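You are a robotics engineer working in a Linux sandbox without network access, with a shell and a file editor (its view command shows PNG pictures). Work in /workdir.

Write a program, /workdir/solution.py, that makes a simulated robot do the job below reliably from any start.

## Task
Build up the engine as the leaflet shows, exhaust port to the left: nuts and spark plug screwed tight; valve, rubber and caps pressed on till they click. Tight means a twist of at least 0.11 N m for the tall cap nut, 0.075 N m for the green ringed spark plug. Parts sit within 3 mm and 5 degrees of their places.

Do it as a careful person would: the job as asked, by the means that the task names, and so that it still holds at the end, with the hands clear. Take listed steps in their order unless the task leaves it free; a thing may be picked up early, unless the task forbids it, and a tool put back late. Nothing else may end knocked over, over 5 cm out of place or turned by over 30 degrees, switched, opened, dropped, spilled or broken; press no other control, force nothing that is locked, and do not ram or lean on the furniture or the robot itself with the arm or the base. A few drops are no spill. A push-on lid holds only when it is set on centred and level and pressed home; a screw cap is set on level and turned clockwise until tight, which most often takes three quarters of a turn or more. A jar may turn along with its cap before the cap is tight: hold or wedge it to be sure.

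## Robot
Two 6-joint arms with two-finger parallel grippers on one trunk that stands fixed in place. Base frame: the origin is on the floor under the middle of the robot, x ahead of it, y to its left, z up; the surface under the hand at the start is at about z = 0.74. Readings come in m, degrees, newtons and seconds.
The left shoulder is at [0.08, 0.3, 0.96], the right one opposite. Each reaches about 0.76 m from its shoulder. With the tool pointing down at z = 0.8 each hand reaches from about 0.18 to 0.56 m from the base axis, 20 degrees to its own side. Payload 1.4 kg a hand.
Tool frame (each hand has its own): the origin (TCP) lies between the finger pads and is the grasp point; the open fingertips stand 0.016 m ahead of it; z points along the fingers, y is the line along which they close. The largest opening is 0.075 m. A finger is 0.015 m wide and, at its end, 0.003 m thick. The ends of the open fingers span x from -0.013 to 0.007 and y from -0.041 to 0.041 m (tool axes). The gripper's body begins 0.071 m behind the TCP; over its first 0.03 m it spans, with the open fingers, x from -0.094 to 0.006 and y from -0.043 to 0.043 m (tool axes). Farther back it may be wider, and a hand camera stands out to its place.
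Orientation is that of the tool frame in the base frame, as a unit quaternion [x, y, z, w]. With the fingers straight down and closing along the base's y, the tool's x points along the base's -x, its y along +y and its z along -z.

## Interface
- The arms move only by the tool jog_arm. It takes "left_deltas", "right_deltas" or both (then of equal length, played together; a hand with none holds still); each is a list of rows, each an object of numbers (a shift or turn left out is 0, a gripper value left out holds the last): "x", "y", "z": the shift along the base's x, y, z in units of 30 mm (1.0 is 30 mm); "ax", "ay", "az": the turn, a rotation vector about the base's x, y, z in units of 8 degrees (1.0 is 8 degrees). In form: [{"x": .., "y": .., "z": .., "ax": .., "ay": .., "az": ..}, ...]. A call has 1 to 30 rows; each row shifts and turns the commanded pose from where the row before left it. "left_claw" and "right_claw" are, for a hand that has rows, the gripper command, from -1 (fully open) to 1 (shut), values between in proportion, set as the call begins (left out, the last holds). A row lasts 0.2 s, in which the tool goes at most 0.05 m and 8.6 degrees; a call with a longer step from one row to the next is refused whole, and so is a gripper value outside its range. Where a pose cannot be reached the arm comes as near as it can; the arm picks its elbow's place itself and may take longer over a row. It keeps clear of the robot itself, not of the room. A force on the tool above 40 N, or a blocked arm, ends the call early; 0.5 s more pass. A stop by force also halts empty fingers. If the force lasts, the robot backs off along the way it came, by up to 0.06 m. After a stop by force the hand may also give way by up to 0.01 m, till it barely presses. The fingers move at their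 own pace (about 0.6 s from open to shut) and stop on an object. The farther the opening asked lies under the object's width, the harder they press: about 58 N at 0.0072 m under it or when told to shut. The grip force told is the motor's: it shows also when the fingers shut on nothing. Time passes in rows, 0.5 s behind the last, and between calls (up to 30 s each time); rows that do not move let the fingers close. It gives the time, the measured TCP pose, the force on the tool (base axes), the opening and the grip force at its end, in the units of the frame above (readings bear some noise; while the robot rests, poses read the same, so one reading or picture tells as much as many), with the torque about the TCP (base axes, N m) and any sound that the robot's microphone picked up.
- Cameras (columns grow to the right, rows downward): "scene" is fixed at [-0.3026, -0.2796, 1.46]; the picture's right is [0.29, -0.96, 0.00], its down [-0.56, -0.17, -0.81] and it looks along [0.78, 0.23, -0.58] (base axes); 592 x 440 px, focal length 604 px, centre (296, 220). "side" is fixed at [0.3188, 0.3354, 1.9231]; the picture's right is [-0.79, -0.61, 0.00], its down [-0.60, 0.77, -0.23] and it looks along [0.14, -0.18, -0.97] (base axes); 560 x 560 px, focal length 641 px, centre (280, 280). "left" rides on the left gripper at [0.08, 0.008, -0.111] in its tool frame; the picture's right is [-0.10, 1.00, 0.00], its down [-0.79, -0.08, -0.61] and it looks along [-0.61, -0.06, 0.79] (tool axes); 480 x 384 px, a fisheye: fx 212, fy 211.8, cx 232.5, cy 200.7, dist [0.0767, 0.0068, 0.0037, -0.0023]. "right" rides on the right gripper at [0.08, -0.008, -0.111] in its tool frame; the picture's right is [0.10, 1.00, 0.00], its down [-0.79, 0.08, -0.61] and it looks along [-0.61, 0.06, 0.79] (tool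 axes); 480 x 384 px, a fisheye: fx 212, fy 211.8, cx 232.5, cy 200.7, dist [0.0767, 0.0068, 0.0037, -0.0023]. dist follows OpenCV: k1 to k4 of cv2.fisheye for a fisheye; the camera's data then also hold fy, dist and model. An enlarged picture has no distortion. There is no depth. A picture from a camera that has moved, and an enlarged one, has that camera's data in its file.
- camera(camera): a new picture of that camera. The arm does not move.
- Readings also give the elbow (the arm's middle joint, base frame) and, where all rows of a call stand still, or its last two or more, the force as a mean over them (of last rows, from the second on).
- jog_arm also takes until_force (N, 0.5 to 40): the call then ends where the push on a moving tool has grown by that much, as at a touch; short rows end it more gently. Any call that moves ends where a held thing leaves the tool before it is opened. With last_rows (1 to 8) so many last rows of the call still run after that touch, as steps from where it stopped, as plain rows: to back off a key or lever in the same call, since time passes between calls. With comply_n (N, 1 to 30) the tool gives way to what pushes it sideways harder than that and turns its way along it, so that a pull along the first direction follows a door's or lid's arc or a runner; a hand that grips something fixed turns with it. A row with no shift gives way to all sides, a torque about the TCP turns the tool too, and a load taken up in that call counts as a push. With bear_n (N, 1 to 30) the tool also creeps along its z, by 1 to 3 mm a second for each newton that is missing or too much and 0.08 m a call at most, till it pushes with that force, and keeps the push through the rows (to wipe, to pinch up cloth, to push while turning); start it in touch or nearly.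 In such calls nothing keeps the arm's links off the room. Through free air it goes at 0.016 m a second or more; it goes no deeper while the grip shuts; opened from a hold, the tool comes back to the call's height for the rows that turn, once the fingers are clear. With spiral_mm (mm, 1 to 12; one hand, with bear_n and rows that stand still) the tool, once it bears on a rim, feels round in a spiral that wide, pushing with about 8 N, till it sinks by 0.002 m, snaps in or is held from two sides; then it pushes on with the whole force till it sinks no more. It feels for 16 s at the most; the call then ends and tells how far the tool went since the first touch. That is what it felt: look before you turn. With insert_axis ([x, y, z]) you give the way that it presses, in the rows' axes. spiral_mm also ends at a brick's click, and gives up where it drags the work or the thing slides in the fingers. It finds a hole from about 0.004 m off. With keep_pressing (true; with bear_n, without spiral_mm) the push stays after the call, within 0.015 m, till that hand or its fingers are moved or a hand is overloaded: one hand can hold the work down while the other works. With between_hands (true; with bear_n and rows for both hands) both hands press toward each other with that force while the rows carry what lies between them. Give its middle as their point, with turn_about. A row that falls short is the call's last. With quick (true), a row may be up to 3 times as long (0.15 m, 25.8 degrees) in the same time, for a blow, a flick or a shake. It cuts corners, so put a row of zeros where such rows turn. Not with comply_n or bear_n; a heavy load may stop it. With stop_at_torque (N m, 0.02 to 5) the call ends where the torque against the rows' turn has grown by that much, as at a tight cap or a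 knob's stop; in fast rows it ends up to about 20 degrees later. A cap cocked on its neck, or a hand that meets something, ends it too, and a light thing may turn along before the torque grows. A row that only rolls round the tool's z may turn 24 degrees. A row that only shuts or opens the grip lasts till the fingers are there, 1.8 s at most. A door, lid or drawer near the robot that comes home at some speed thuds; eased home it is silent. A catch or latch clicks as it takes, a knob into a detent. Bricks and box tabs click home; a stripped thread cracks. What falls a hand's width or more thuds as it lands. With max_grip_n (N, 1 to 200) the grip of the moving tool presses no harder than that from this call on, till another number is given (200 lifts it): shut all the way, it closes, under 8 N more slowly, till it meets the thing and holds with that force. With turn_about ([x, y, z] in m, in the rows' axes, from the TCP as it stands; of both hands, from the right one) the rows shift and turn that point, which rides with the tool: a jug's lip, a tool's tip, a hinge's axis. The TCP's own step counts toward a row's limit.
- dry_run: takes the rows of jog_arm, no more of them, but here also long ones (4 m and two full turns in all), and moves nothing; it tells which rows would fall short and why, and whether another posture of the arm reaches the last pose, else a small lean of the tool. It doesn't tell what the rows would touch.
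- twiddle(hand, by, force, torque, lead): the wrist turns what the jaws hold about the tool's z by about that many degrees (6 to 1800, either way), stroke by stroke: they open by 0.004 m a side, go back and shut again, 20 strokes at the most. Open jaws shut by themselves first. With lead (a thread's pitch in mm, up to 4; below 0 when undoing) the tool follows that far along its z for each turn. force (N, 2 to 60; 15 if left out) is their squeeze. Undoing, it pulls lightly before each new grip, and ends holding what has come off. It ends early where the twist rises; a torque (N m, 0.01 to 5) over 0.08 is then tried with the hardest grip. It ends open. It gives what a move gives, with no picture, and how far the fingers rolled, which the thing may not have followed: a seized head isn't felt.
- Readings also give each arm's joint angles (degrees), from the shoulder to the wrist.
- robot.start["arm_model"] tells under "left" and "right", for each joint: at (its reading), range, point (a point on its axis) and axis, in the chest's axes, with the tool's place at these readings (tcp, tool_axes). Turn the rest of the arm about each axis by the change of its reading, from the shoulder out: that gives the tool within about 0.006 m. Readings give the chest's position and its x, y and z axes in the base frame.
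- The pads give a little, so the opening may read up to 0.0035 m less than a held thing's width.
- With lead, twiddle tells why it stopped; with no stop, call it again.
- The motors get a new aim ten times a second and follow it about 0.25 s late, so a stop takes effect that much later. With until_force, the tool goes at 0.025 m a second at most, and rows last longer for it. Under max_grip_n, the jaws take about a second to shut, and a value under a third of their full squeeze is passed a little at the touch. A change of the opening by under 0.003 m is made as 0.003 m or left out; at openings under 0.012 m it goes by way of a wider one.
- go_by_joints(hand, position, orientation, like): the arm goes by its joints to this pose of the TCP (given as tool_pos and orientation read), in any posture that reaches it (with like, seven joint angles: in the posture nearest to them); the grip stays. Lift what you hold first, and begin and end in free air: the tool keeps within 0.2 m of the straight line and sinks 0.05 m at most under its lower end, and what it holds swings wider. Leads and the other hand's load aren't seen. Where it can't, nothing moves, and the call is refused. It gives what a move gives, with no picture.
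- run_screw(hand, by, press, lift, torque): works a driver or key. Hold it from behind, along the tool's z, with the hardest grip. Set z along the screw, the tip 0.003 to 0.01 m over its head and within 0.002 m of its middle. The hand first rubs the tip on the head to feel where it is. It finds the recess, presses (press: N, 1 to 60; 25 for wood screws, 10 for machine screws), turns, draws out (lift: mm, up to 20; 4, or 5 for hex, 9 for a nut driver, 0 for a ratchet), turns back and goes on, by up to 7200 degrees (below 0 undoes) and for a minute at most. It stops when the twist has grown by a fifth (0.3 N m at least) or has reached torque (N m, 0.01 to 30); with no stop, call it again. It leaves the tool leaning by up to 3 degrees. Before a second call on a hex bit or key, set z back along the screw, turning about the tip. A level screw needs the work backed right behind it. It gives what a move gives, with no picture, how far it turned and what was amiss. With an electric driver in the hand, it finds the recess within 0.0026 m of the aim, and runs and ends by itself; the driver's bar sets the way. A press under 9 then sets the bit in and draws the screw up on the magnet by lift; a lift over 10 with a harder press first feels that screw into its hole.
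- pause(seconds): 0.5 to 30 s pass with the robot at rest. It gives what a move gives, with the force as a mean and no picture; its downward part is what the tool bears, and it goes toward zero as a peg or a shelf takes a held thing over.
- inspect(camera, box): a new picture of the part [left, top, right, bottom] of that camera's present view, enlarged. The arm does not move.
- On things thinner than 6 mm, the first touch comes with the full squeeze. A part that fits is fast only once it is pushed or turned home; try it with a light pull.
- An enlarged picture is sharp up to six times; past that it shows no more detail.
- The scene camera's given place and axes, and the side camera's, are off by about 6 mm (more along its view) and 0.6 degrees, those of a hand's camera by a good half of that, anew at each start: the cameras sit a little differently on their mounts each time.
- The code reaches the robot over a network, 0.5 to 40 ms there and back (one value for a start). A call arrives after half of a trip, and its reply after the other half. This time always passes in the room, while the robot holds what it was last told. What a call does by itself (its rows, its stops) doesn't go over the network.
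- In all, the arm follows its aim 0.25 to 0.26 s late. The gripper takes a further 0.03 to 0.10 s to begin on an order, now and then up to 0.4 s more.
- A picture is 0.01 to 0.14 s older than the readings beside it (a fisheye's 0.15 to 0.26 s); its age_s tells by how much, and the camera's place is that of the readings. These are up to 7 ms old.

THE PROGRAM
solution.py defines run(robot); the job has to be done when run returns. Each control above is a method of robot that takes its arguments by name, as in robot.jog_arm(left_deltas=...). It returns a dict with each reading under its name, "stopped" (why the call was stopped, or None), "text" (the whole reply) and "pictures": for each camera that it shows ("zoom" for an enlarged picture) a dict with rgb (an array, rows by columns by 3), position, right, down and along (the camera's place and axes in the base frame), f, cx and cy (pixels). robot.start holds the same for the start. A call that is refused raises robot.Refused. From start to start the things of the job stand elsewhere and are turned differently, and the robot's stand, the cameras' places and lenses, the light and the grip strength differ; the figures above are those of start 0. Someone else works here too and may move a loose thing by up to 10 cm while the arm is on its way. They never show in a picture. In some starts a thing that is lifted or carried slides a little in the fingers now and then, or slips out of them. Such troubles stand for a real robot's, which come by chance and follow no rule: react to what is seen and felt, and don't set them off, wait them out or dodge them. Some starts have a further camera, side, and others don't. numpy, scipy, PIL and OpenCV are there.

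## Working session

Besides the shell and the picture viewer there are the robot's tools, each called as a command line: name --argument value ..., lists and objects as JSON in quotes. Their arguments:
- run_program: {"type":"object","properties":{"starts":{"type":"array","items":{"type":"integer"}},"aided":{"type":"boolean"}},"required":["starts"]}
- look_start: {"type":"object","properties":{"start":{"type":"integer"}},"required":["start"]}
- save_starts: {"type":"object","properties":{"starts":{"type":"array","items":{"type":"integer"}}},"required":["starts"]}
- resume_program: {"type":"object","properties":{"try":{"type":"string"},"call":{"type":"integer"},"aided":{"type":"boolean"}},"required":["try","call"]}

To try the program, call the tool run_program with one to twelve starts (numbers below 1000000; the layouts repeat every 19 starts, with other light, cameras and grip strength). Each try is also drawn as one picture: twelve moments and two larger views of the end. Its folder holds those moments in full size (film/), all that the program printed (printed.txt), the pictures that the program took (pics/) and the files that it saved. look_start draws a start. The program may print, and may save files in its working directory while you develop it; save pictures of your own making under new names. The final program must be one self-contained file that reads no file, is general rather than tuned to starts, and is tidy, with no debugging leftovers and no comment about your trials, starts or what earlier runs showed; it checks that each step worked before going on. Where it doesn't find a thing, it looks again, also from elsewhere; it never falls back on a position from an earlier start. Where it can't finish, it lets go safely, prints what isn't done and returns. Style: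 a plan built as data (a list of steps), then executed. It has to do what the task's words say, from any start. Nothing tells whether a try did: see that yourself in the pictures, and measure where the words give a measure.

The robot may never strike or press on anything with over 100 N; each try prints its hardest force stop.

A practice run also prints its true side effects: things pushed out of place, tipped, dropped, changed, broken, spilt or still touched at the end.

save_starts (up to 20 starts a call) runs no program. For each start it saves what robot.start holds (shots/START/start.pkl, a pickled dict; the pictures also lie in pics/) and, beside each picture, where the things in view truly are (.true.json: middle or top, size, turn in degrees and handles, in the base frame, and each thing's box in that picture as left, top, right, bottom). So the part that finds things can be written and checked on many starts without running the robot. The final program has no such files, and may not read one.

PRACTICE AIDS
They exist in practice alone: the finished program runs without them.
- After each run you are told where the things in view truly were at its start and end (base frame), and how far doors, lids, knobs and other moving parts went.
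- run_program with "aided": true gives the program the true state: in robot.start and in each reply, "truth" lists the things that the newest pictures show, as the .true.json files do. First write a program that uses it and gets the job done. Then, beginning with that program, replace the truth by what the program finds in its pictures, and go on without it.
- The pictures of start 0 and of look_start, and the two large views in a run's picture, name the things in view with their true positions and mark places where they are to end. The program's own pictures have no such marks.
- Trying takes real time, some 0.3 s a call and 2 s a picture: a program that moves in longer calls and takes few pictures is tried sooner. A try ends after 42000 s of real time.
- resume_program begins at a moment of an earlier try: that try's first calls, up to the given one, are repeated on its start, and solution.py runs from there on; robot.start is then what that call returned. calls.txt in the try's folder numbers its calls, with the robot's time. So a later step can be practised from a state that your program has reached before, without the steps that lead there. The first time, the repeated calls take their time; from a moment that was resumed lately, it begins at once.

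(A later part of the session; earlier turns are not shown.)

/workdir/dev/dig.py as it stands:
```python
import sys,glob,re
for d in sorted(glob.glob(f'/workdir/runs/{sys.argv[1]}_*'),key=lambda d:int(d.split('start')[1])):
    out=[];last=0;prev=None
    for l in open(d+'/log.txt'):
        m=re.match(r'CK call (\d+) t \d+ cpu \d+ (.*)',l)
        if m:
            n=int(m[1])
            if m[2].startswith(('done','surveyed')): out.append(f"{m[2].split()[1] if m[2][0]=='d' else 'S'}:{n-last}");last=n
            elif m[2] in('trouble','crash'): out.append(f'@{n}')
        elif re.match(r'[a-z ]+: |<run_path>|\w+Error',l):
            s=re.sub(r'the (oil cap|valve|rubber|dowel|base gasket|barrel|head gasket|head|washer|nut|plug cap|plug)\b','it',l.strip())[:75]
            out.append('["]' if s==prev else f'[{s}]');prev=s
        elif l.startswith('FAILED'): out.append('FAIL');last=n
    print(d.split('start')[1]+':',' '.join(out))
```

```bash
cd /workdir; cat src/g_parts.py
```

```text
# ---------------------------------------------------------------- the parts, and how they may be held

ANY_LEAN, ALL_ROUND, STEEP = range(-96, 102, 6), range(-176, 181, 8), range(-24, 66, 6)


def pinch(centre, across, width, reach, leans, cost=0.0):
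    """Holds that close along a line through a part (mm), with the fingertips reaching so far past it.

    A lean is the tool's angle from the part's axis; above zero the hand's camera is on the low side."""
    holds = []
    for lean in leans:
        R = stance(heading(across) - math.pi / 2, lean * DEG)
        position = np.array(centre) - R @ [min(2.4 - 0.8 * reach, 0), 0, 16 - reach]
        holds.append((pose(position * MM, R), width * MM, cost))
    return holds


def round_pinch(height, width, reach, cost=0.0, leans=ANY_LEAN):
    return pinch((0, 0, height), Y, width, reach, leans, cost)


def end_pinch(length, reach):
    """Holds on the two ends of a part that lies."""
    middle = Z * length / 2
    return [(about(middle * MM, rot(X * way * math.pi / 2)) @ T, width, cost)
            for T, width, cost in pinch(middle, Y, length, reach, [0], 0.3) for way in (1, -1)]


def disc_pinch(width, depth, leans, cost):
    """Holds on the rim of a disc, with the fingers' lowest corner so deep under its lower face (mm)."""
    holds = []
    for lean in leans:
        R = stance(0.0, lean * DEG)
        corner = np.array([FINGER_EDGE * np.clip(lean / 15, -1, 1), 0, 16])
        position = -R @ corner
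        position[2] = -depth - (np.array([(x, 0, 16) for x in (FINGER_EDGE, -FINGER_EDGE)]) @ R[2]).min()
        holds.append((pose(position * MM, R), width * MM, cost))
    return holds


def fin_pinch(x, end):
    """Holds on the end of one of the head's fins, which stands at this x and reaches to this y (mm)."""
    return [(shifted(turn(Z, math.pi / 2) @ T, np.array([x, overlap - end, 0]) * MM), width, cost)
            for overlap, height, cost in ((11, 13.5, 0), (7, 13.5, 0.8), (11, 17, 1))
            for T, width, _ in disc_pinch(3, -height, range(30, 66, 3), 0)]


def wall_pinch(bore, outside, top, depth, sides, leans):
    """Holds with one finger in a bore and one outside, their lowest corner so deep under the top (mm)."""
    holds = []
    blade = np.vstack([[(FINGER_EDGE, 0, -59), (FINGER_EDGE, 0, 16)], np.c_[FINGER[:, 1], 0 * FINGER[:, 1], FINGER[:, 0]]])
    for side, way, lean in itertools.product(sides, (1, -1), leans):
        out = compass(side * DEG)
        R = stance(heading(way * out) - math.pi / 2, lean * DEG)
        along, z = blade @ R.T @ np.cross(out, Z), blade @ R[2]
        low = z.argmin()
        rim = z[low] + depth
        ends = [np.interp(rim, z[part], along[part]) for part in (slice(low, None, -1), slice(low, None))]
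        inner = math.sqrt(bore ** 2 - ((ends[0] - ends[1]) / 2) ** 2)
        position = out * (inner + outside) / 2 - np.cross(out, Z) * np.mean(ends) + Z * (top - rim)
        holds.append((pose(position * MM, R), (outside - inner) * MM, abs(lean - 20) / 60))
    return holds


def gasket_pinch(bore, outside):
    """Holds on the wall of a gasket: deep ones for the rack, and shallow ones in case it lies on the bare bench."""
    shallow = wall_pinch(bore, outside, 0.75, 0, [0], range(-12, 40, 6))
    return wall_pinch(bore, outside, 0.75, 5.5, [0], STEEP) + [(T, width, 12 + cost) for T, width, cost in shallow]


def tipped(shape, tilt, spin=0.0):
    """The pose of a shape that is spun, then tipped over by so many degrees, and set down on the origin."""
    R = rot(Y * tilt * DEG) @ rot(Z * spin * DEG)
    return pose([*-(R @ shape.middle)[:2], -(shape.corners @ R[2]).min()], R)


MARGINS = (7 * MM, 4.5 * MM, 3 * MM)


class Sort:
    """A sort of thing: its shape, how many turns about z leave it the same (0 if round), and its colours.

    It may lie in each of its rests (tilt and spin), or lean on something at one of its slants. With a lift,
    it may lie that much higher, on something that it hides. After each of its twin turns it looks much the same."""

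    def __init__(self, name, shape, order, hues, count=1, rests=((0, 0),), slants=(), lift=0.0, twins=()):
        self.name, self.shape, self.order, self.hues, self.count, self.lift = name, shape, order, hues, count, lift
        self.rests = [tipped(shape, *rest) for rest in rests]
        self.twins = [about(shape.middle * Z, rot(np.array(twin) * DEG)) for twin in twins]
        self.slants = [tipped(shape, tilt, 30) for tilt in slants]

    def turned(self, rest, step):
        order = self.order if abs(rest[2, 2]) > 0.99 else 1
        return [turn(Z, yaw) @ rest for yaw in (np.arange(0, 2 * math.pi / order - 0.01, step) if order else [0.0])]


class Kind(Sort):
    """A sort of part. Its frame has z up as it sits in the engine, and the origin at its lower end.

    Its drags are holds that serve only to slide it over the bench."""

    def __init__(self, name, shape, order, hues, holds, grip, weight=0.0, drags=(), **more):
        super().__init__(name, shape, order, hues, **more)
        self.grip, self.weight = grip, weight
        self.spins = poses_of(np.zeros(3), turns(2, np.arange(order or 24) * 2 * math.pi / (order or 24)))
        self.holds, self.widths, self.costs = (np.array(column) for column in zip(*holds, *drags))
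        self.drags = np.arange(len(self.holds)) >= len(holds)
        balls = hand_balls(self.widths.min() + 2 * MARGINS[-1])
        ways = np.array([rot(X * a) @ (x, 0, z) for a in (-0.5, -0.1, 0.1, 0.5) for x, z in polygon(1.0, 72)])
        self.extremes = balls[np.unique((ways @ balls[:, :3].T + balls[:, 3]).argmax(1))]


GREY, YELLOW, WOOD = ["grey"], ["yellow", "wood"], ["wood"]
SLANTS = (66, 78, 102, 114, 126)
QUARTERS, FLIP = [90 * Z, 180 * Z, 270 * Z], [180 * X]

BLOCK = Sort("block", block_shape(), 1, WOOD, twins=QUARTERS)
BOARD = Sort("board", board_shape(), 1, WOOD, twins=[180 * Z])
RACK = Sort("rack", rack_shape(), 2, WOOD)
LEAFLET = Sort("leaflet", leaflet_shape(), 1, GREY)

OIL_CAP = Kind("oil cap", oil_cap_shape(), 0, YELLOW, round_pinch(17, 26, 5, 0, ALL_ROUND) + end_pinch(24.2, 3), 40,
               rests=[(0, 0), (180, 0), (90, 0)], slants=(60,), twins=FLIP)
VALVE = Kind("valve", valve_shape(), 2, GREY,
             pinch((0, 0, 30.5), Y, 48, 4, ANY_LEAN) + pinch((0, 0, 30.5), X, 44, 4, ANY_LEAN, 0.3)
             + [hold for a in range(0, 180, 15) for hold in pinch((0, 0, 41), compass(a * DEG), 26, 3, STEEP, 0.5)],
             40, rests=[(0, 0), (52.4, 0), (72.9, 90), (180, 0)], twins=[90 * Z])
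RUBBER = Kind("rubber", rubber_shape(), 0, GREY, round_pinch(21, 36.7, 7) + round_pinch(15, 36.7, 3, 0.5, ALL_ROUND), 30,
              rests=[(0, 0), (180, 0), (90, 0)], twins=FLIP)
DOWEL = Kind("dowel", dowel_shape(), 0, GREY, round_pinch(10.5, 10, 4.5) + round_pinch(10, 10, 2, 0.6, ALL_ROUND)
             + end_pinch(16, 2), 40,
             count=2, rests=[(0, 0), (90, 0)])
BASE_GASKET = Kind("base gasket", gasket_shape(86, 26.6, 5.4, "green"), 4, ["green"],
                   gasket_pinch(26.6, 43), 20, lift=0.014)
BARREL = Kind("barrel", barrel_shape(True), 1, GREY, wall_pinch(21.2, 47, 74, 13, [0, 90, 180, 270], STEEP), 200, 6.3,
              twins=QUARTERS)
HEAD_GASKET = Kind("head gasket", gasket_shape(80, 22, 4, "copper"), 4, ["copper"],
                   gasket_pinch(22, 40), 20, lift=0.014)
HEAD = Kind("head", head_shape(), 2, GREY, pinch((0, 0, 27), X, 33.2, 9, STEEP), 200, 3.0, twins=[90 * Z],
            drags=fin_pinch(0, 46) + fin_pinch(43, 40) + fin_pinch(-43, 40))
WASHER = Kind("washer", washer_shape(), 0, YELLOW, disc_pinch(16, 3.5, STEEP, 0) + disc_pinch(16, 1.5, STEEP, 0.4)
              + disc_pinch(16, -0.4, STEEP, 1.2), 40, count=4)
NUT = Kind("nut", nut_shape(), 0, GREY, round_pinch(19, 15, 3) + round_pinch(13, 15, 2.5, 0.5, ALL_ROUND)
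           + round_pinch(6, 15, 2.5, 0.8, ALL_ROUND) + end_pinch(26, 2), 40,
           count=4, rests=[(0, 0), (90, 30)], slants=SLANTS, twins=FLIP)
PLUG = Kind("plug", plug_shape(), 0, GREY, round_pinch(46, 12, 4) + round_pinch(56, 12, 3, 0.6, ALL_ROUND)
            + round_pinch(24.5, 23, 3, 0.6, ALL_ROUND), 200,
            rests=[(90, 30), (98, 30)], slants=(0, 20, 40, *SLANTS))
PLUG_CAP = Kind("plug cap", plug_cap_shape(), 0, ["scarlet", "red"], round_pinch(27, 21, 5) + round_pinch(18, 21, 3, 0.5, ALL_ROUND)
                + end_pinch(46, 3), 40,
                rests=[(0, 0), (90, 0)], slants=SLANTS, twins=FLIP)

BARE_BARREL, PORT = barrel_shape(False), port_shape(Shape(1.5))

Thread = collections.namedtuple("Thread", "height opening grip twist")
THREADS = {NUT: Thread(22, 0.024, 22, 0.11), PLUG: Thread(48, 0.024, 30, 0.075)}
PRESS_OPENINGS = {VALVE: 0.019, RUBBER: 0.028}
STRADDLE = 0.016
ATTEMPTS = 6


class Part(Body):
    fuzz = 0.8

    def __init__(self, kind, T):
        super().__init__(kind.name, kind.shape, T)
        self.kind, self.fitted, self.shunned = kind, False, 0.0

    def place(self, T):
        self.T = T.copy() if self.parent is None else inv(self.parent.world()) @ T

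    def over(self, T):
        """A pose for it, but spun as it is now if it is round."""
        return T if self.kind.order else pose(T[:3, 3], swing(self.world()[:3, 2], T[:3, 2]) @ self.world()[:3, :3])

    def spun_to(self, T):
        """Its pose in its parent's frame, but spun like another such pose if it is round."""
        return self.T if self.kind.order else pose(self.T[:3, 3], swing(T[:3, 2], self.T[:3, 2]) @ T[:3, :3])

    def spun(self, motions):
        """These motions, and for a six-sided part also those that spin it."""
        T = self.world()
        spins = (0, 15, 30, 45) if self.kind in (NUT, PLUG) else (0,)
        return [motion @ about(T[:3, 3], rot(T[:3, 2] * a * DEG)) for motion in motions for a in spins]

    def hand_over(self, parent):
        self.T = self.world() if parent is None else inv(parent.world()) @ self.world()
        self.parent = parent


# ---------------------------------------------------------------- planning a move

HOVER = 0.035
REGRASP_COST = 2.5


def exit_way(T):
    """The most upward way in the plane of the fingers."""
    return unit(Z - T[..., 2:3, 1] * T[..., :3, 1])


def strain(q, room):
    """How awkward these postures are."""
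    cost = 2 * np.exp(-np.maximum(room, 0) / (8 * DEG)) + 0.1 * (q[:, 5] / 1.5) ** 2 + 0.15 * (q[:, 4] - math.pi / 2) ** 2
    return np.where(room > 2 * DEG, cost, np.inf)


def skews_by(yaws, rolls):
    return np.array([about(0.012 * Z, rot(np.array([a, 0, b]) * DEG)) for a in yaws for b in rolls])


STRAIGHT, ASKEW = skews_by([0], [0]), skews_by(range(-45, 46, 15), range(-30, 31, 15))


class Station:
    """The ways in which one arm can hold a part at one pose, and what each costs.

    With skews, the fingers may close askew, so that the part has to turn to them. If the arm has the part
    already, that hold is the only one."""

    def __init__(self, arm, part, T, rise=HOVER, taking=True, extra=None, skews=STRAIGHT, dragging=False):
        self.arm, self.part, self.kind, self.T, self.taking = arm, part, part.kind, T, taking
        kind = part.kind
        holds, self.widths, self.leeway = kind.holds, kind.widths, 0.0
        costs = np.where(kind.drags == dragging, kind.costs + part.shunned, np.inf)
        if arm.load is part:
            holds, self.widths, costs, self.leeway = inv(part.T)[None], [arm.opening + MM], np.zeros(1), 1.5 * MM
        self.poses = (T @ kind.spins[:, None] @ holds[:, None, None] @ skews).reshape(len(holds), -1, 4, 4)
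        self.skews = np.tile(skews, (len(kind.spins), 1, 1))
        self.askew = np.linalg.norm(rotvec(self.skews[:, :3, :3]), axis=1)
        self.rise = rise * exit_way(self.poses)
        self.costs, self.openings = np.full(self.poses.shape[:2], np.inf), np.zeros(self.poses.shape[:2])
        low = (self.poses[..., 2, :3] @ kind.extremes[:, :3].T - kind.extremes[:, 3]).min(-1)
        low += self.poses[..., 2, 3] - TABLE + self.leeway
        able = (low > 0) & (np.abs(self.poses[..., 2, 1]) < 0.66) & (costs[:, None] < np.inf)
        poses = self.poses[able]
        q, room = arm.linkage.readings(poses)
        room = np.minimum(room, arm.linkage.readings(poses_of(poses[:, :3, 3] + self.rise[able], poses[:, :3, :3]))[1])
        self.costs[able] = (strain(q, room) + np.exp(-low[able] / (1.5 * MM)) + 6 * poses[:, 2, 1] ** 2
                            + (0 if extra is None else extra(arm, poses)))
        self.costs += costs[:, None] / 2 + self.askew / (12 * DEG)

    def screen(self):
        """Rule out at once the holds in which the hand is plainly inside something."""
        for hold, width in enumerate(self.widths):
            able = np.flatnonzero(np.isfinite(self.costs[hold]))
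            balls = hand_balls(width + 2 * MARGINS[-1])
            balls = carried(self.poses[hold, able], np.vstack([balls[:-len(PALM_BALLS):5], balls[-len(PALM_BALLS):]]))
            self.costs[hold, able[self.arm.room.touching(balls, [self.part])]] = np.inf
        return self

    def check(self, hold, spin):
        """Add what the things round about cost."""
        T, best, askew = self.poses[hold, spin], np.inf, self.askew[spin] > 0
        path = self.arm.linkage.readings(np.array([shifted(T, k * self.rise[hold, spin]) for k in (0, 0.3, 1)]))[0]
        shut = min(self.arm.room.clearance(carried(T, hand_balls(self.widths[hold])), [self.part], table=False),
                   self.arm.apart(path, FOLDED) - 0.005)
        for margin in (11 * MM,) * int(askew) + MARGINS if self.taking else MARGINS[-1:]:
            opening = min(self.widths[hold] + 2 * margin, MOST_OPEN)
            balls = carried(T, hand_balls(opening))
            least = min(shut, self.arm.clearance(path, opening, [] if askew else [self.part], table=False)) + self.leeway
            if least > 0 and (balls[:, 2] - balls[:, 3]).min() + self.leeway > TABLE:
                cost = 2 * math.exp(-least / (2.5 * MM)) + self.taking * max(MARGINS[0] - margin, 0) * 120
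                if cost < best:
                    best, self.openings[hold, spin] = cost, opening
            if least > 6 * MM or least < -9 * MM:
                break
        if self.taking and best < np.inf:
            eye = apply(shifted(T, self.rise[hold, spin]), self.arm.mount[:3, 3])
            ring = apply(self.T, self.kind.shape.middle) + level(polygon(0.5 * self.kind.shape.radius, 5), 0)
            best += 1.5 * np.mean(~unhidden(eye, ring, [body for body in self.arm.room.bodies if body is not self.part]))
        self.costs[hold, spin] += best
        self.openings[hold, spin] = max(self.openings[hold, spin], MM)

    def confirm(self, hold):
        """Check the best spin for a hold against the things round about. Tells whether it already was."""
        spin = int(self.costs[hold].argmin())
        known = self.openings[hold, spin] > 0
        if not known:
            self.check(hold, spin)
        return known

    def best(self):
        """How the part that the arm has is best spun here; None if it cannot be brought here."""
        while self.costs.min() < np.inf:
            if self.confirm(0):
                return self.kind.spins[self.costs.argmin()]
        return None


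def best_touch(arms, poses, costs, opening, skip, rise=HOVER):
    """The arm and the pose, out of these, that are the best for reaching something with the empty hand."""
    options = []
    for arm in arms:
        q, room = arm.linkage.readings(poses)
        above, more = arm.linkage.readings(poses_of(poses[:, :3, 3] + rise * exit_way(poses), poses[:, :3, :3]))
        cost = costs + strain(q, np.minimum(room, more))
        options += [(cost[k], arm, poses[k], np.linspace(q[k], above[k], 3)) for k in np.flatnonzero(cost < np.inf)]
    best = np.inf, None, None
    for cost, arm, T, path in sorted(options, key=lambda option: option[0]):
        if cost > best[0]:
            break
        least = arm.clearance(path, opening, skip)
        if least > 0.3 * MM and cost + 2 * math.exp(-least / (2.5 * MM)) < best[0]:
            best = cost + 2 * math.exp(-least / (2.5 * MM)), arm, T
    return best[1:]


class Move:
    """One arm's way to take a part at one station and to put it down at another."""

    def __init__(self, source, target, hold):
        self.arm, self.final, self.hold, self.width = source.arm, not target.taking, hold, source.widths[hold]
        first, second = (int(station.costs[hold].argmin()) for station in (source, target))
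        self.grasp, self.skew = inv(source.T) @ source.poses[hold, first], source.skews[first]
        self.opening, self.drag = source.openings[hold, first], source.kind.drags[hold]
        self.goal = target.poses[hold, second] @ inv(self.grasp @ inv(self.skew))


def free_spots(room, arms, part):
    """Places where a part may be put down: some for each arm, and some for both. Gaskets go on their rack."""
    racks = [body for body in room.bodies if part.kind.lift and getattr(body, "kind", None) is RACK]
    others = [body for body in room.bodies if body is not part and body not in racks]
    spots = [apply(rack.T, (x, 0, part.kind.lift)) for rack in racks for x in np.linspace(-0.075, 0.075, 7)]
    spots = [(spot, min(body.shape.gap(apply(inv(body.world()), spot[None]), np.zeros(1)) for body in others) - 0.05) for spot in spots]
    if any(free > 0 for _, free in spots):
        return [(spot, free) for spot, free in spots if free > 0]
    grid = np.array(list(itertools.product(*(np.arange(a + 0.04, b - 0.04, 0.012) for a, b in zip(*BENCH)))))
    points = apply(room.engine.T, level(grid, 0))
    free = np.min([points @ wall[:3] + wall[3] for wall in room.walls] + [grid[:, 1] - BENCH[0][1] - 0.01], axis=0)
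    for body in room.bodies:
        if body is not part:
            hull = ConvexHull(apply(body.world(), body.shape.corners)[:, :2]).equations
            free = np.minimum(free, (points[:, :2] @ hull[:, :2].T + hull[:, 2]).max(1))
    free -= part.shape.radius * 0.8
    reaches = [np.linalg.norm((points - arm.linkage.foot)[:, :2], axis=1) for arm in arms]
    unfit, spots = (free < 0.006) | (points[:, 0] < 0.2 + part.shape.radius), []
    for reach in [np.max(reaches, 0), *reaches] * 5:
        worth = np.where(unfit | (reach > 0.66), -np.inf, np.minimum(free, 0.04) / 0.04 - ((reach - 0.42) / 0.17) ** 2)
        if worth.max() > -np.inf:
            spots.append((points[worth.argmax()], free[worth.argmax()]))
            unfit |= np.linalg.norm(points - spots[-1][0], axis=1) < 0.045
    return spots


def stopovers(room, arms, part):
    """Poses in which a part may rest between two holds, each with its cost."""
    for spot, free in free_spots(room, arms, part):
        for rest in part.kind.rests:
            for T in part.kind.turned(rest, 30 * DEG):
                yield shifted(T, spot), REGRASP_COST + 2 * math.exp(-free / 0.015)


def way_down(arm):
    """The pose in which an arm best sets its load on the bench, however it holds it."""
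    part, balls, options = arm.load, hand_balls(arm.opening + 2 * MARGINS[-1]), []
    ups = np.vstack([(rest @ part.kind.spins)[:, 2, :3] for rest in part.kind.rests])
    for spot, free in free_spots(arm.room, [arm], part)[:6]:
        yaw, pitch, roll = (a.ravel() * DEG for a in np.meshgrid(range(-90, 91, 30), range(-30, 91, 8), range(-180, 180, 15)))
        T = poses_of(np.zeros(3), stance(heading(spot - arm.linkage.foot) + yaw, pitch, roll))
        load = T @ part.T
        lowest = (load[:, 2, :3] @ part.shape.corners.T).min(1) + load[:, 2, 3]
        fall = np.maximum(lowest - (T[:, 2, :3] @ balls[:, :3].T - balls[:, 3]).min(1), 0)
        T[:, :3, 3] = spot - (load @ np.r_[part.shape.middle, 1])[:, :3] * [1, 1, 0] + np.outer(fall - lowest, Z)
        tilt = np.arccos(np.minimum(load[:, 2, :3] @ ups.T, 1).max(1))
        cost = strain(*arm.linkage.readings(T)) + tilt / (8 * DEG) + fall / (3 * MM) + 2 * math.exp(-free / 0.015)
        options += [(cost[k], T[k]) for k in np.argsort(cost)[:60] if cost[k] < np.inf]
    for _, T in sorted(options, key=lambda option: option[0]):
        path, room = arm.linkage.readings(np.array([T, shifted(T, HOVER * Z)]))
        if room.min() > 2 * DEG and arm.clearance(path, arm.opening + 0.012, [part], table=False) > 2 * MM:
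            return T @ part.T
    raise Trouble(f"there is no room to put the {part.name} down")


def cheapest_way(stations, tolls, goals, most):
    """The cheapest chain of moves from the first station of an arm to its goal, and its cost."""
    costs = np.array([[station.costs.min(1) for station in row] for row in stations])
    while True:
        rested, layers, ends = np.r_[0, np.full(len(tolls) - 1, np.inf)], [], []
        for _ in range(most):
            taken = rested[:, None] + costs
            put = (taken.min(1)[:, None] + costs).transpose(1, 0, 2).reshape(len(tolls), -1)
            ends.append(taken.min(1) + [goal.costs.min(1) for goal in goals])
            layers.append((taken.argmin(1), put.argmin(1)))
            rested = put.min(1) + tolls
        if np.min(ends) == np.inf:
            return [], np.inf
        last, side, hold = np.unravel_index(np.argmin(ends), np.shape(ends))
        target, chain, sure = goals[side], [], True
        for layer in range(last, -1, -1):
            node = layers[layer][0][side, hold]
            chain.insert(0, (stations[side][node], target, hold))
            sure &= stations[side][node].confirm(hold) & target.confirm(hold)
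            costs[side, node, hold] = stations[side][node].costs[hold].min()
            if target in stations[side]:
                costs[side, stations[side].index(target), hold] = target.costs[hold].min()
            if layer:
                side, hold = divmod(layers[layer - 1][1][node], costs.shape[2])
                target = stations[side][node]
        if sure:
            return [Move(*link) for link in chain], float(np.min(ends))


def plan_moves(arms, part, goals):
    """The moves that bring a part to a goal: at once if that is easy, else by putting it down on the way."""
    stations = [[Station(arm, part, part.T).screen()] for arm in arms]
    moves, cost = cheapest_way(stations, [np.inf], goals, 1)
    if cost > REGRASP_COST + 1.5:
        stops = list(stopovers(arms[0].room, arms, part))
        tolls = [np.inf] + [toll for _, toll in stops]
        for arm, row in zip(arms, stations):
            row += [Station(arm, part, T) for T, _ in stops]
        moves, cost = cheapest_way(stations, tolls, goals, 4)
        if cost > 2 * REGRASP_COST + 3 and not part.kind.lift:
            for arm, row in zip(arms, stations):
                row[0] = Station(arm, part, part.T, skews=ASKEW).screen()
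            moves, cost = cheapest_way(stations, tolls, goals, 4)
    return moves, cost


def plan_drag(arm, part):
    """The move by which an arm takes hold of a part to slide it, or None."""
    station = Station(arm, part, part.T, skews=skews_by(range(-42, 43, 7), range(-49, 50, 7)), dragging=True).screen()
    while station.costs.min() < np.inf:
        hold = int(station.costs.min(1).argmin())
        if station.confirm(hold):
            return Move(station, station, hold)
    return None


def way_nearer(arm, part):
    """The motions that slide a part, which the hand has hold of, to an easy reach with its y towards the shoulder."""
    centre, shares, options = part.centre(), np.linspace(0, 1, 7)[1:], []
    rim = np.c_[level(np.vstack([polygon(0.05, 12), [0, 0]]), -0.002), np.full(13, 0.013)]
    for length, way in itertools.product(np.arange(0.03, 0.26, 0.02), level(polygon(1.0, 36), 0)):
        out = centre + length * way - arm.linkage.foot
        balls = rim + np.c_[centre + length * np.outer(np.linspace(0.2, 1, 9), way), np.zeros(9)][:, None]
        free = arm.room.clearance(balls, [part], table=False) if norm(out[:2]) < 0.72 else -1
        for twist in np.arange(-90, 91, 10) * DEG if free > 0 else ():
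            askew = wrap(heading(part.T[:3, 1]) + twist - heading(out), math.pi)
            cost = ((norm(out[:2]) - 0.52) / 0.07) ** 2 + (askew / 0.5) ** 2 + twist ** 2 + 4 * length
            options.append((cost + 3 * math.exp(-free / 0.012), length * way, twist))
    for _, shift, twist in sorted(options, key=lambda option: option[0]):
        motions = np.array([shifted(about(centre, rot(Z * twist * share)), shift * share) for share in shares])
        path, room = arm.postures(motions @ arm.hand.T)
        if room[0] > 0 and room[1:].min() > 4 * DEG and arm.clearance(path[1:], 0.02, [part], table=False) > 2 * MM:
            return motions
    raise Trouble(f"there is no room to slide the {part.name}")


def plan_aside(arms, part):
    """The move that takes a part to a free spot, or None."""
    stations = [[Station(arm, part, part.T).screen()] for arm in arms]
    ways = [(toll, *cheapest_way(stations, [np.inf], [Station(arm, part, T) for arm in arms], 1))
            for T, toll in stopovers(arms[0].room, arms, part) if norm(T[:3, 3] - part.T[:3, 3]) > 0.06]
    moves = min(ways, key=lambda way: way[0] + way[2], default=(0, [], 0))[1]
    return moves[0] if moves else None
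```

```bash
cd /workdir/dev; python3 dig.py 066 | cut -c1-900; cat /workdir/src/gs_survey.py
```

```text
0: S:105 1:52 2:48 3:49 4:69 5:44 6:128 7:133 8:52 9:95 10:52 11:52 [washer: it does not go on] @979 [washer: the fingers have missed it] @1012 12:225 13:68 14:167 [nut: the left arm cannot reach] @1389 [nut: the right arm was stopped: stopped in row 10 (right hand): the force o] @1486 [nut: the right arm was stopped: out of reach] @1628 FAIL [nut: the right arm was stopped: stopped in row 19 (right hand): the held th] @1832 16:224 [nut: the right arm cannot reach] @1984 [nut: it is not tight] @2164 [nut: it is not to be seen on its thread] @2326 FAIL [plug: the right arm did not get through] @2335 [plug: the fingers have missed it] @2358 [plug: the right arm did not get through] @2367 FAIL [try: script(ROBOT,STATE)] [<run_path>.Trouble: the right arm did not get through] @2368
1: S:124 1:87 2:89 3:60 4:110 [dowel: it is not at its seat] @604 [dowel: no dowel is to be found] @712 ["] @827 FAIL 6:119 [barrel: it does not go on] @1432 ["] @1744 ["] @2082 FAIL
2: S:162 1:115 2:162 3:60 4:67 [dowel: it is not at its seat] @669 [dowel: no dowel is to be found] @797 ["] @942 FAIL 6:89 [barrel: it does not go on] @1408 [barrel: the right arm was stopped: stopped in row 4 (right hand): the held ] @1452 [barrel: it does not go on] @1709 FAIL
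3: S:96 1:64 2:55 3:63 4:61 [dowel: it is not at its seat] @489 [dowel: no dowel is to be found] @636 ["] @760 FAIL [base gasket: it is not at its seat] @825 [base gasket: no base gasket is to be found] @954 ["] @1070 FAIL [barrel: it does not go on] @1577 ["] @2057 ["] @2436 FAIL
5: S:102 1:65 2:61 3:67 4:53 5:77 [base gasket: it does not go home] @566 6:158 [barrel: it does not go on] @951 [barrel: the left arm finds no free way] @956 ["] @957 FAIL [try: script(ROBOT,STATE)] [<run_path>.Trouble: the left arm finds no free way] @958
7: S:93 [oil cap: no hand can get at it] @100 ["] @106 ["] @112 FAIL 2:77 3:57 4:64 5:45 6:67 7:167 8:51 9:90 10:43 11:51 12:59 13:67 14:157 [nut: the right arm was stopped: stopped in row 10 (right hand): the force o] @1322 [nut: the right arm was stopped: stopped in row 6 (right hand): the held thi] @1390 15:323 [nut: the right arm was stopped: stopped in row 7 (right hand): the held thi] @1565 16:155 ["] @1711 ["] @1808 [nut: the right arm was stopped: stopped in row 14 (right hand): the held th] @1843 FAIL [plug: the right arm cannot reach] @1936 18:149 [plug cap: it does not go home] @2158 ["] @2215 ["] @2265 FAIL
8: S:130 [oil cap: the right arm was stopped: stopped in row 3 (right hand): the held] @149 1:110 2:52 3:51 4:56 5:44 6:75 7:145 8:131 9:52 [washer: the left arm cannot reach] @1024 10:325 11:127 12:118 13:179 14:176 [nut: it is not tight] @2037 ["] @2176 [nut: it is not to be seen on its thread] @2212 FAIL [nut: it is not tight] @2494 ["] @2632 [nut: it is not to be seen on its thread] @2654 FAIL [nut: no hand can get at it] @2691 ["] @2697 ["] @2703 FAIL [plug: it is not to be seen on its thread] @2829 ["] @2833 ["] @2837 FAIL [try: script(ROBOT,STATE)] [<run_path>.Trouble: the right arm did not get through] @2838
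9: S:122 1:58 [valve: the right arm was stopped: stopped in row 8 (right hand): the held t] @200 2:95 3:56 4:58 5:50 6:69 [barrel: the left arm was stopped: stopped in row 9 (left hand): the held th] @533 [barrel: it does not go on] @891 [barrel: the right arm was stopped: stopped in row 3 (right hand): the held ] @893 FAIL
10: S:126 1:78 2:74 3:82 4:99 5:45 6:98 7:87 8:61 9:112 10:53 11:50 [washer: it does not go on] @1218 12:318 13:75 [nut: the left arm was stopped: stopped in row 6 (left hand): the force on t] @1416 [nut: it is not to be seen on its thread] @1422 ["] @1426 FAIL [nut: it is not tight] @1690 [nut: the left arm did not get through] @1692 ["] @1694 FAIL [nut: it does not go on] @2005 16:679 [nut: the right arm was stopped: stopped in row 12 (right hand): the force o] @2526 [nut: the right arm was stopped: stopped in row 13 (right hand): the force o] @2538 [nut: the right arm was stopped: stopped in row 10 (right hand): the arm was] @2548 FAIL [plug: the right arm was stopped: stopped in row 4 (right hand): the force o] @2559 [plug: the left arm was stopped: stopped in row 20 (left hand): the held thi] @2672 18:144 [plug cap: it does not go home] @2806 ["] @2870 19:220
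12: S:122 1:59 2:96 3:56 4:68 5:52 6:71 7:213 8:64 9:86 10:86 [washer: it is not where it was] @990 ["] @1006 ["] @1022 FAIL ["] @1036 ["] @1049 [washer: the right arm was stopped: out of reach] @1065 FAIL 13:77 [nut: the left arm cannot reach] @1190 [nut: it is not tight] @1328 ["] @1466 FAIL [nut: the left arm cannot reach] @1630 [nut: it is not tight] @1768 ["] @1906 FAIL [try: script(ROBOT,STATE)] [<run_path>.Trouble: the left arm did not get through] @1907
13: S:117 1:124 2:60 3:61 4:53 5:54 6:73 [barrel: it is not where it was] @560 7:162 8:88 9:55 [washer: it does not go on] @1011 ["] @1181 [washer: the fingers have missed it] @1214 FAIL 11:212 [washer: it does not go on] @1630 [washer: it has slipped out of the fingers] @1684 12:348 13:57 14:230 15:176 [nut: the right arm was stopped: stopped in row 6 (right hand): the held thi] @2342 [nut: it is not tight] @2395 16:205 [nut: the left arm cannot reach] @2533 17:169 [plug: the right arm cannot reach] @2713 [plug: it is not to be seen on its thread] @2749 ["] @2754 FAIL
16: S:132 1:129 [valve: the fingers have missed it] @284 2:150 3:62 4:66 [dowel: it does not go on] @723 5:326 6:87 7:141 [head gasket: the left arm was stopped: stopped in row 6 (left hand): the he] @1113 8:138 9:60 [washer: it does not go on] @1460 [washer: it has shifted in the fingers] @1497 [washer: the right arm was stopped: stopped in row 4 (right hand): the held ] @1503 FAIL 11:62 12:60 13:84 14:169 [nut: it is not to be seen on its thread] @2099 ["] @2104 ["] @2108 FAIL [nut: no hand can get at it] @2149 [nut: it is not tight] @2369 [nut: the right arm did not get through] @2372 FAIL ["] @2397 ["] @2399 ["] @2401 FAIL [try: script(ROBOT,STATE)] [<run_path>.Trouble: the right arm did not get through] @2403


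# ---------------------------------------------------------------- finding the things on the bench

FIXTURES = [BLOCK, BOARD, RACK, LEAFLET]
BIG_THINGS = [[BLOCK, BOARD], [BASE_GASKET], [HEAD_GASKET], [RACK], [BARREL, HEAD], [LEAFLET]]
SMALL_THINGS = [[OIL_CAP, WASHER], [PLUG_CAP], [VALVE, RUBBER, PLUG], [NUT, DOWEL]]


class Survey(Eyes):
    """Looking over the bench."""

    def __init__(self, robot):
        super().__init__(robot)
        self.eyes = []

    def things(self, *sorts):
        return [body for body in self.room.bodies if getattr(body, "kind", None) in sorts]

    def loose(self, kind):
        return [part for part in self.things(kind) if not part.fitted]

    def nearest_arm(self, point):
        return min(self.arms, key=lambda arm: norm(arm.linkage.foot - point))

    def bench_cells(self):
        grid = np.array(list(itertools.product(np.arange(-0.54, 0.53, 0.025), np.arange(-0.25, 0.33, 0.025))))
        cells = apply(self.engine.T, level(grid, 0.01))
        return cells[(cells[:, 0] > 0.18) & (self.engine.shape.distance(level(grid, 0.014)) > 0.003)]

    def scan(self, cells, times, far=(0.33, 0.45)):
        """Pictures that show each of these points from so many sides. The camera shuns the places of earlier scans."""
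        wanted, tries, sides, earlier = np.full(len(cells), times), np.zeros(len(cells)), [], self.eyes
        apart = np.linalg.norm(cells[:, None] - cells, axis=2)

        def want(eyes):
            return sum(6 * np.exp(-np.sum((eyes - eye) ** 2, 1) / 0.12 ** 2) for eye in earlier)

        for _ in range(6 * times):
            worth = wanted * (tries < times)
            if worth.sum() < max(len(cells) / 30, 1):
                return
            chosen = np.argmax((apart < 0.2) @ worth * (worth > 0))
            target = cells[chosen]
            tries[apart[chosen] < 0.09] += 1
            arm = self.nearest_arm(target)
            arm.other.park()
            covers = self.covers(arm) + [self.room.trunk]
            if not arm.face(target, far, (45, 90), want, lambda eye: unhidden(eye, target[None], covers)[0]):
                continue
            views = [arm.picture(target, 0.3)]
            earlier.append(views[0].eye())
            way = earlier[-1] - cells
            local = apply(inv(views[0].frame.world()), cells)
            todo = (wanted > 0) & (np.linalg.norm(way, axis=1) < 0.55) & (unit(way)[:, 2] > 0.6)
            todo &= np.all(np.abs(local[:, :2]) < local[:, 2:] * [1.3, 1.0], axis=1)
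            for side in sides:
                todo &= np.sum(side * unit(way), 1) < math.cos(15 * DEG)
            todo[todo] = unhidden(earlier[-1], cells[todo], covers + views[0].covers)
            todo &= past_balls(earlier[-1], cells, views[0].limbs)
            sides.append(np.zeros_like(cells))
            while todo.any() and len(views) < 9:
                gain = (apart < 0.1) @ (todo * 1.0) * todo
                if gain.max() < 6 and len(views) > 1:
                    break
                views.append(arm.picture(cells[todo & (apart[gain.argmax()] < 0.1)].mean(0), 0.11))
                shown = todo & views[-1].inside(views[-1].project(cells), 25)
                wanted[shown] -= 1
                sides[-1][shown] = unit(way[shown])
                todo[shown], todo[gain.argmax()] = False, False
            yield from views

    def close_views(self, part, count):
        """A wide and a close picture of a part from each of so many sides; one of them shows an end of it."""
        point, radius, axis, ways = part.centre(), part.shape.radius, part.world()[:3, 2], []
        ring = point + level(np.vstack([polygon(0.7 * radius, 6), [0, 0]]), 0)

        def want(eyes):
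            way = unit(eyes - point)
            return sum((5 * np.exp(-np.sum((way - old) ** 2, 1) / 0.35 ** 2) for old in ways), 3 * np.maximum(0.6 - abs(way @ axis), 0))

        for _ in range(count):
            for share, arm in itertools.product((0.8, 0.4), sorted(self.arms, key=lambda one: norm(one.linkage.foot - point))):
                covers = [body for body in self.room.bodies if body.shape.distance(apply(inv(body.world()), point[None]))[0] > 0
                          and body is not part] + [self.room.trunk]
                arm.other.park()
                if arm.face(point, (0.17 + radius, 0.3 + radius), (40, 90), want, lambda eye: unhidden(eye, ring, covers).mean() > share):
                    yield from (arm.picture(point, 0.2), arm.picture(point, radius + 0.025))
                    ways.append(unit(apply(arm.hand.T, arm.mount[:3, 3]) - point))
                    break

    def hints(self):
        """Where things are likely to be, going by those that have been found."""
        hints = []
        for board in self.things(BOARD):
            hints += [(WASHER, board.T @ pose((x * MM, y * MM, 0.015))) for x, y in WASHER_RIBS]
            hints += [(NUT, board.T @ pose((x * MM, y * MM, 0.008))) for x, y in PEGS[:4]]
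        for gasket in self.loose(BASE_GASKET) + self.loose(HEAD_GASKET):
            hints += [(RACK, pose((*gasket.T[:2, 3], TABLE), rot(Z * (heading(gasket.T[:3, 0]) + k * math.pi / 2))) @ pose(0.06 * X))
                      for k in range(4)]
        return hints

    def finder(self, views):
        for arm in self.arms:
            if arm.bench is None and any(view.arm is arm for view in views):
                arm.bench = bench_tint([view for view in views if view.arm is arm], self.bench_cells())
        return Finder(self.room, views)

    def survey(self, cells, far=(0.33, 0.45)):
        """Look over these points of the bench for all the things that are not yet known."""
        views = list(self.scan(cells, 2, far))
        self.room.bodies = [body for body in self.room.bodies if body.name != "unknown"]
        finder = self.finder(views)
        for groups in (BIG_THINGS, SMALL_THINGS):
            for group in groups:
                wanted = [sort for sort in group for _ in range(sort.count - len(self.things(sort)))]
                if wanted:
                    finder.find(wanted, self.hints())
            if groups is BIG_THINGS:
                finder.align(self.things(*FIXTURES))

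    def find_port(self, barrel, views):
        """Turn the barrel by quarter turns, till its exhaust port is where the pictures show it."""
        evidence, quarters = np.zeros(4), [turn(Z, k * math.pi / 2) for k in range(4)]
        for view in views:
            bare = Body("barrel", BARE_BARREL, barrel.T)
            covers = [bare] + [body for body in self.room.bodies if body is not barrel]
            fit([(view, bare)], [bare.doubt(2 * MM, 0.5 * DEG)], covers, reach=4 * MM)
            for k, quarter in enumerate(quarters):
                port = Body("port", PORT, bare.T @ quarter)
                match, edges = fit([(view, port)], [port.doubt(0.2 * MM, 0.1 * DEG)], covers, MM)[0]
                evidence[k] += (match - 0.55) * edges
            trace('port', evidence)
            if evidence.max() > max(np.sort(evidence)[-2], 0) + 25:
                break
        barrel.T = barrel.T @ quarters[evidence.argmax()]

    def look_at(self, part):
        """Find a loose part anew from close by, however it lies. Gives None if it is not there."""
        further = self.close_views(part, 5)
        views = list(itertools.islice(further, 4))
        if not views:
            return part
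        self.room.bodies.remove(part)
        finder = self.finder(views)
        finder.align([body for body in self.things(*FIXTURES) if norm(body.centre() - part.centre()) < 0.25])
        found = finder.find([part.kind], [(part.kind, part.T)], [part.centre()])
        if found and found[0].merit < 0.8:
            self.room.bodies.remove(found.pop())
        if found and part.kind is BARREL:
            self.find_port(found[0], itertools.islice(itertools.chain(views, further), 1, None, 2))
        for view in views[1::2]: show(view, found, 'look at')
        trace('look at', part.name, [(gap(part.T, new.T) * np.repeat([1000, 1 / DEG], 3), round(float(new.merit), 2)) for new in found])
        return found[0] if found else None

    def search(self, kind, last):
        """Look for a part round the place where it was last known to be, and then all over the bench."""
        cells = self.bench_cells()
        nearby = [] if last is None else [(cells[np.linalg.norm((cells - last)[:, :2], axis=1) < 0.15], (0.26, 0.38))]
        for area, far in nearby + [(cells, (0.33, 0.45)), (cells, (0.26, 0.36))]:
            self.survey(area, far)
            for part in self.loose(kind):
                part = self.look_at(part)
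                if part is not None:
                    return part
        raise Trouble(f"no {kind.name} is to be found")
```

```bash
cd /workdir/runs; . ../dev/seg.sh; type seg | tail -5; seg 7 1843 2170 | grep -v -E "^\S*\s*(step|settle|twist|examine|level)" | cut -c1-190 | head -120
```

```text
seg is a function
seg () 
{ 
    awk -v a=$2 -v b=$3 '{n=$1+0; if($1=="CK")n=$3; if(n>0)c=n} c>=a&&c<=b' 066_start$1/log.txt | grep -v "step\|settle" | cut -c1-170
}
CK call 1843 t 3316 cpu 211 trouble
FAILED [(0, 'oil cap'), (16, 'nut')]
1852 look at plug [(array([ 1.58, -0.73,  0.12,  0.08,  0.42,  0.47]), 0.98)]
1852 plan plug 5.12 [('right', 'hold 116 lean 128', 'skew 0', 37, [0.39, 0.27, 0.01], -0.0), ('right', 'hold 26 lean 60', 'skew 0', 26, [0.0, 0.0, 0.16], 1.0)]
1866 grip 22.40 of 23.00 54.30 [-3.36 -0.58 -3.67  1.36 -0.12  0.02]
1868 load plug 0.86 [ 0.09 -0.02 -0.59  0.13  0.62 -0.46] opening 22.40
1870 load plug 0.84 [-0.12  0.03  0.04  0.15 -0.06 -0.2 ] opening 22.40
1873 put down True [ 0.6  -4.79  0.7  -0.84 -0.68 -0.15]
1882 look at plug [(array([ 2.02,  2.44,  0.45,  0.45,  0.01, -0.08]), 0.98)]
1882 plan plug 1.22 [('right', 'hold 26 lean 60', 'skew 0', 26, [0.0, 0.0, 0.16], 1.0)]
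1894 grip 11.00 of 12.00 54.10 [ 0.38  0.04 -0.67  0.71 -1.19 -1.22]
1896 load plug 0.84 [-0.07  0.93 -0.03 -0.65 -0.54  0.98] opening 11.00
1898 load plug 0.83 [ 0.07  0.03 -0.11 -0.07  0.37 -0.01] opening 11.00
1900 watched True
1901 orient left [ 0.14  1.65  1.76  0.26 -0.12  0.  ]
1902 orient right [-3.04  0.84  1.17 -0.12 -0.68  0.09]
1903 load plug 0.82 [ 0.07 -0.09 -0.05  0.18  0.13  0.06] opening 11.00
1907 line up [0.91 0.76 0.   0.2  0.   0.2 ] [ 0.8  -1.51  0.44] part [-0.37  0.07  0.71 -0.11 -0.31  0.15] sd [0.19 0.12 0.03]
1907 off [0.97 0.37] height 7.58 [ 0.03 -0.9   0.01]
1911 line up [0.88 0.78 0.   0.1  0.   0.08] [ 0.25 -0.27 -0.06] part [-0.09  0.03  0.11  0.   -0.11 -0.01] sd [0.19 0.12 0.03]
1911 off [1.43 0.1 ] height 6.95 [-0.22 -1.    0.01]
1915 line up [0.9  0.78 0.   0.   0.   0.  ] [ 0.01 -0.11 -0.3 ] part [-0.01 -0.01 -0.03  0.01  0.05 -0.09] sd [0.19 0.12 0.03]
1915 off [ 1.04 -0.57] height 7.09 [-0.32 -0.95  0.01]
1919 line up [0.9  0.56 0.   0.   0.   0.  ] [ 0.31  0.79 -0.19] part [ 0.23 -0.04 -0.45  0.07  0.03 -0.17] sd [0.2  0.13 0.03]
1919 off [0.99 0.86] height 6.71 [ 0.51 -0.48  0.01]
1923 line up [0.9  0.55 0.   0.   0.   0.  ] [-0.25  0.13 -0.1 ] part [ 0.06 -0.05 -0.04  0.15 -0.03  0.1 ] sd [0.2  0.13 0.03]
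1923 off [1.09 1.02] height 5.10 [ 0.57 -0.45  0.01]
1927 line up [0.88 0.76 0.   0.   0.   0.  ] [ 0.6   0.97 -0.02] part [ 0.15 -0.1  -0.31  0.06 -0.05 -0.38] sd [0.2  0.13 0.03]
1927 off [-0.36 -0.05] height 3.68 [ 0.67 -0.11  0.01]
1928   sink 9.68 short 1.95
1931 line up [0.92 0.58 0.   0.   0.   0.  ] [-0.64  0.39 -0.37] part [ 0.    0.09  0.05 -0.08  0.24  0.18] sd [0.24 0.15 0.03]
1931 lowered [-0.63 -0.44 -4.68 -1.08  0.8  -0.  ]
1932   sink 3.00 short 2.15
1933 start 90 [-0.75 -0.65  6.26 -1.18  0.86  0.83]
plug: the right arm cannot reach
CK call 1936 t 3425 cpu 223 trouble
1936 stroke right 25 42.00
1939 orient right [-1.07  0.54  0.34 -0.55 -0.32  0.54]
1940 gauge 0.81 [-0.58 -0.06  4.28] tilt 1.87 phase 47.00
1957 orient right [-1.1   0.29  0.83 -0.44 -0.09  0.17]
1958 gauge 0.88 [-0.73 -0.21  2.88] tilt 2.25 phase 12.76
1971 orient right [ 0.61  0.21  0.02  0.02 -0.05  0.01]
1972 gauge 0.85 [-0.28 -0.17  1.59] tilt 2.38 phase 33.51
1985 orient right [-0.1   0.29  0.18 -0.08 -0.02  0.08]
1986 gauge 0.82 [-0.31 -0.13  0.27] tilt 1.90 phase 12.25
1990 orient right [ 0.07 -0.02 -0.03  0.01 -0.01  0.04]
1991 gauge 0.84 [-0.18 -0.12  0.01] tilt 2.43 phase 13.19
CK call 1992 t 3636 cpu 225 done 18 plug
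1998 look at plug cap [(array([-0.34, -0.12, -0.02, -0.23, -0.1 ,  0.03]), 1.26)]
1998 plan plug cap 2.51 [('right', 'hold 7 lean -54', 'skew 0', 35, [-0.0, -0.0, 0.19], 1.0)]
2012 grip 20.00 of 21.00 32.20 [ 0.64  1.8  -1.8   0.35  0.15  0.39]
2014 load plug cap 0.96 [ 0.16  0.06  0.54 -0.04  0.02 -0.11] opening 20.00
2016 load plug cap 1.00 [-0.08  0.05  0.08 -0.01 -0.   -0.04] opening 20.00
2017 watched True
2018 orient left [-1.71  1.75 -1.19 -0.67 -0.2   0.52]
2019 orient right [-1.51  0.48  1.03  0.07 -0.72 -0.35]
2020 load plug cap 1.00 [-0.   -0.03  0.07 -0.01  0.02 -0.02] opening 20.00
2024 line up [0.99 0.99 0.   0.   0.   0.  ] [-0.32  0.25  0.69] part [-0.87  0.01  1.12  0.01 -0.17  0.07] sd [0.15 0.05 0.4 ]
2024 off [-0.05 -2.2 ] height 4.74 [ 0.92 -0.37  0.01]
2028 line up [0.97 0.99 0.   0.   0.   0.  ] [ 0.29 -0.1  -0.53] part [-0.05 -0.03  0.07  0.01 -0.03  0.03] sd [0.16 0.05 0.4 ]
2028 off [-0.32 -2.07] height 4.94 [ 0.67 -0.5   0.01]
2032 line up [1.   0.99 0.   0.   0.   0.  ] [ 0.34 -0.1  -0.77] part [-0.23  0.07  0.28 -0.02 -0.01 -0.08] sd [0.16 0.05 0.39]
2032 off [-2.07  0.11] height 5.61 [1.96 0.44 0.01]
2036 line up [1.   0.98 0.   0.   0.   0.  ] [-0.23  0.48  0.59] part [ 0.08  0.04 -0.09 -0.01  0.04 -0.02] sd [0.15 0.05 0.39]
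2036 off [-1.87 -0.05] height 6.16 [1.96 0.86 0.01]
2040 line up [1.   0.99 0.   0.   0.   0.  ] [-0.13 -0.    0.12] part [-0.04 -0.02  0.08 -0.    0.01 -0.01] sd [0.16 0.05 0.39]
2040 off [-1.87  0.01] height 6.31 [1.98 1.09 0.01]
2044 line up [0.97 0.99 0.   0.   0.   0.  ] [ 0.02  0.19 -0.19] part [ 0.05 -0.   -0.02 -0.    0.02  0.  ] sd [0.16 0.05 0.41]
2044 off [-1.89  0.03] height 6.59 [1.99 1.28 0.01]
2048 line up [0.98 0.99 0.   0.   0.   0.  ] [-0.04  0.12 -0.03] part [ 0.04 -0.03 -0.01 -0.    0.02  0.  ] sd [0.16 0.05 0.4 ]
2048 off [-1.95  0.11] height 6.77 [1.99 1.28 0.01]
2052 line up [0.98 0.99 0.   0.   0.   0.  ] [-0.12  0.18 -0.34] part [-0.09  0.01  0.11 -0.    0.01 -0.03] sd [0.16 0.05 0.41]
2052 off [-1.78 -0.23] height 7.04 [1.85 1.26 0.01]
2056 line up [1.   0.99 0.   0.   0.   0.  ] [-0.03  0.2   0.02] part [-0.06  0.08  0.04 -0.    0.   -0.03] sd [0.16 0.05 0.4 ]
2056 off [-2.03 -0.19] height 7.23 [1.87 1.32 0.01]
2060 line up [0.99 0.98 0.   0.   0.   0.  ] [ 0.06  0.01 -0.12] part [-0.06 -0.02  0.09  0.    0.   -0.  ] sd [0.16 0.05 0.41]
2060 off [-2.11 -0.16] height 7.33 [1.85 1.55 0.01]
2064 line up [0.98 0.99 0.   0.   0.   0.  ] [-0.13 -0.   -0.07] part [ 0.03 -0.04  0.02  0.    0.02  0.  ] sd [0.16 0.05 0.41]
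2064 off [-2.17 -0.1 ] height 7.48 [1.84 1.54 0.01]
2068 line up [1.   0.99 0.   0.   0.   0.  ] [ 0.02 -0.09 -0.36] part [-0.31 -0.    0.5   0.01  0.02  0.01] sd [0.16 0.05 0.4 ]
2068 off [-2.33 -0.27] height 6.47 [1.76 1.78 0.01]
2072 line up [0.97 0.99 0.   0.   0.   0.  ] [0.29 0.1  0.08] part [ 0.13 -0.01 -0.21  0.    0.    0.01] sd [0.15 0.05 0.4 ]
2072 off [-3.58 -0.49] height 6.94 [1.71 2.17 0.01]
2073   sink 13.94 short 4.11
2074   sink 13.94 short 1.01
2077 line up [1.   0.95 0.   0.   0.   1.  ] [-0.19  0.05  0.18] part [-0.33  0.04  0.37 -0.   -0.04 -0.02] sd [0.14 0.06 0.35]
2077 lowered [ 3.57  0.78 -7.71 -1.72 -1.72  0.  ]
2079 orient right [-0.21  0.53 -0.67 -0.05 -0.01 -0.02]
2080 load plug cap 0.99 [ 1.08 -0.02 -1.41 -0.01  0.13 -0.03] opening 20.00
2084 line up [1.   0.99 0.   0.   0.   0.  ] [-0.35  0.16 -0.49] part [-0.54  0.01  0.61  0.   -0.18  0.03] sd [0.16 0.05 0.41]
2084 off [ 0.81 -0.97] height 0.17 [0.64 0.11 0.  ]
2088 line up [0.99 0.98 0.   0.   0.   0.  ] [ 0.35 -0.25 -1.23] part [-0.37 -0.06  0.58  0.02  0.01  0.08] sd [0.17 0.06 0.44]
2088 off [0.02 0.71] height 6.08 [ 1.33 -0.04  0.01]
2089   sink 13.08 short 4.57
2090   sink 13.08 short -0.21
2093 line up [0.99 0.97 0.   0.   0.   1.  ] [0.7  0.45 0.84] part [-0.47  0.13  0.93 -0.03  0.23 -0.14] sd [0.15 0.06 0.39]
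2093 lowered [ 0.96  0.19 -7.45 -1.66  0.82  0.  ]
2096 press 12 2 [-0.04  3.26  2.58  1.37 -1.05  0.38] t: 3716.4 / stops so far: 1, the hardest at 55 N
2097 press 20 3 [-0.18  2.94  1.45  1.27 -0.6   0.01] t: 3719.4 / heard: snap / stops so far: 1, the hardest at 55 N
CK call 2100 t 3725 cpu 239 placed plug cap
2101 orient right [ 1.26 -0.36  0.55 -0.41  0.56  0.  ]
2102 locate plug cap [0.89 1.   0.99 0.99] [ 0.03  0.56  4.2  -1.16  0.52 -0.  ]
2102 standing 4.35 True
2106 orient right [ 0.29  3.46 -0.19 -1.03  0.47  0.11]
2108 orient right [-0.12  0.94  0.74 -0.35  0.22 -0.04]
2112   sink 7.00 short 3.26
2113   sink 7.00 short 2.96
2114 thumb 25 t: 3747.5 / stops so far: 1, the hardest at 55 N
2116 orient right [ 1.43 -1.42 -0.21 -0.12  0.12 -0.5 ]
2117 locate plug cap [0.5  0.94 0.94 0.95] [ 0.01 -0.42  5.81 -1.52  0.96  0.96]
2117 standing 6.04 True
2120 orient right [-0.59  1.31 -0.65  0.14  0.05  0.32]
2122 orient right [-0.18  0.41  0.29 -0.28  0.09  0.09]
2127   sink 7.00 short 3.31
2128   sink 7.00 short 1.93
2129 thumb 35 t: 3764.8 / stops so far: 2, the hardest at 55 N / stopped in row 10 (right hand): the arm was blocked (hand on something outside); the comma
2131 orient right [ 0.64  0.24  0.32 -0.17 -0.08 -0.02]
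2132 locate plug cap [0.47 0.95 0.94 0.94] [ 1.    0.17  4.64 -1.58  1.11  0.12]
2132 standing 4.88 True
2136 orient right [ 0.    0.54 -0.48  0.16  0.02 -0.02]
```

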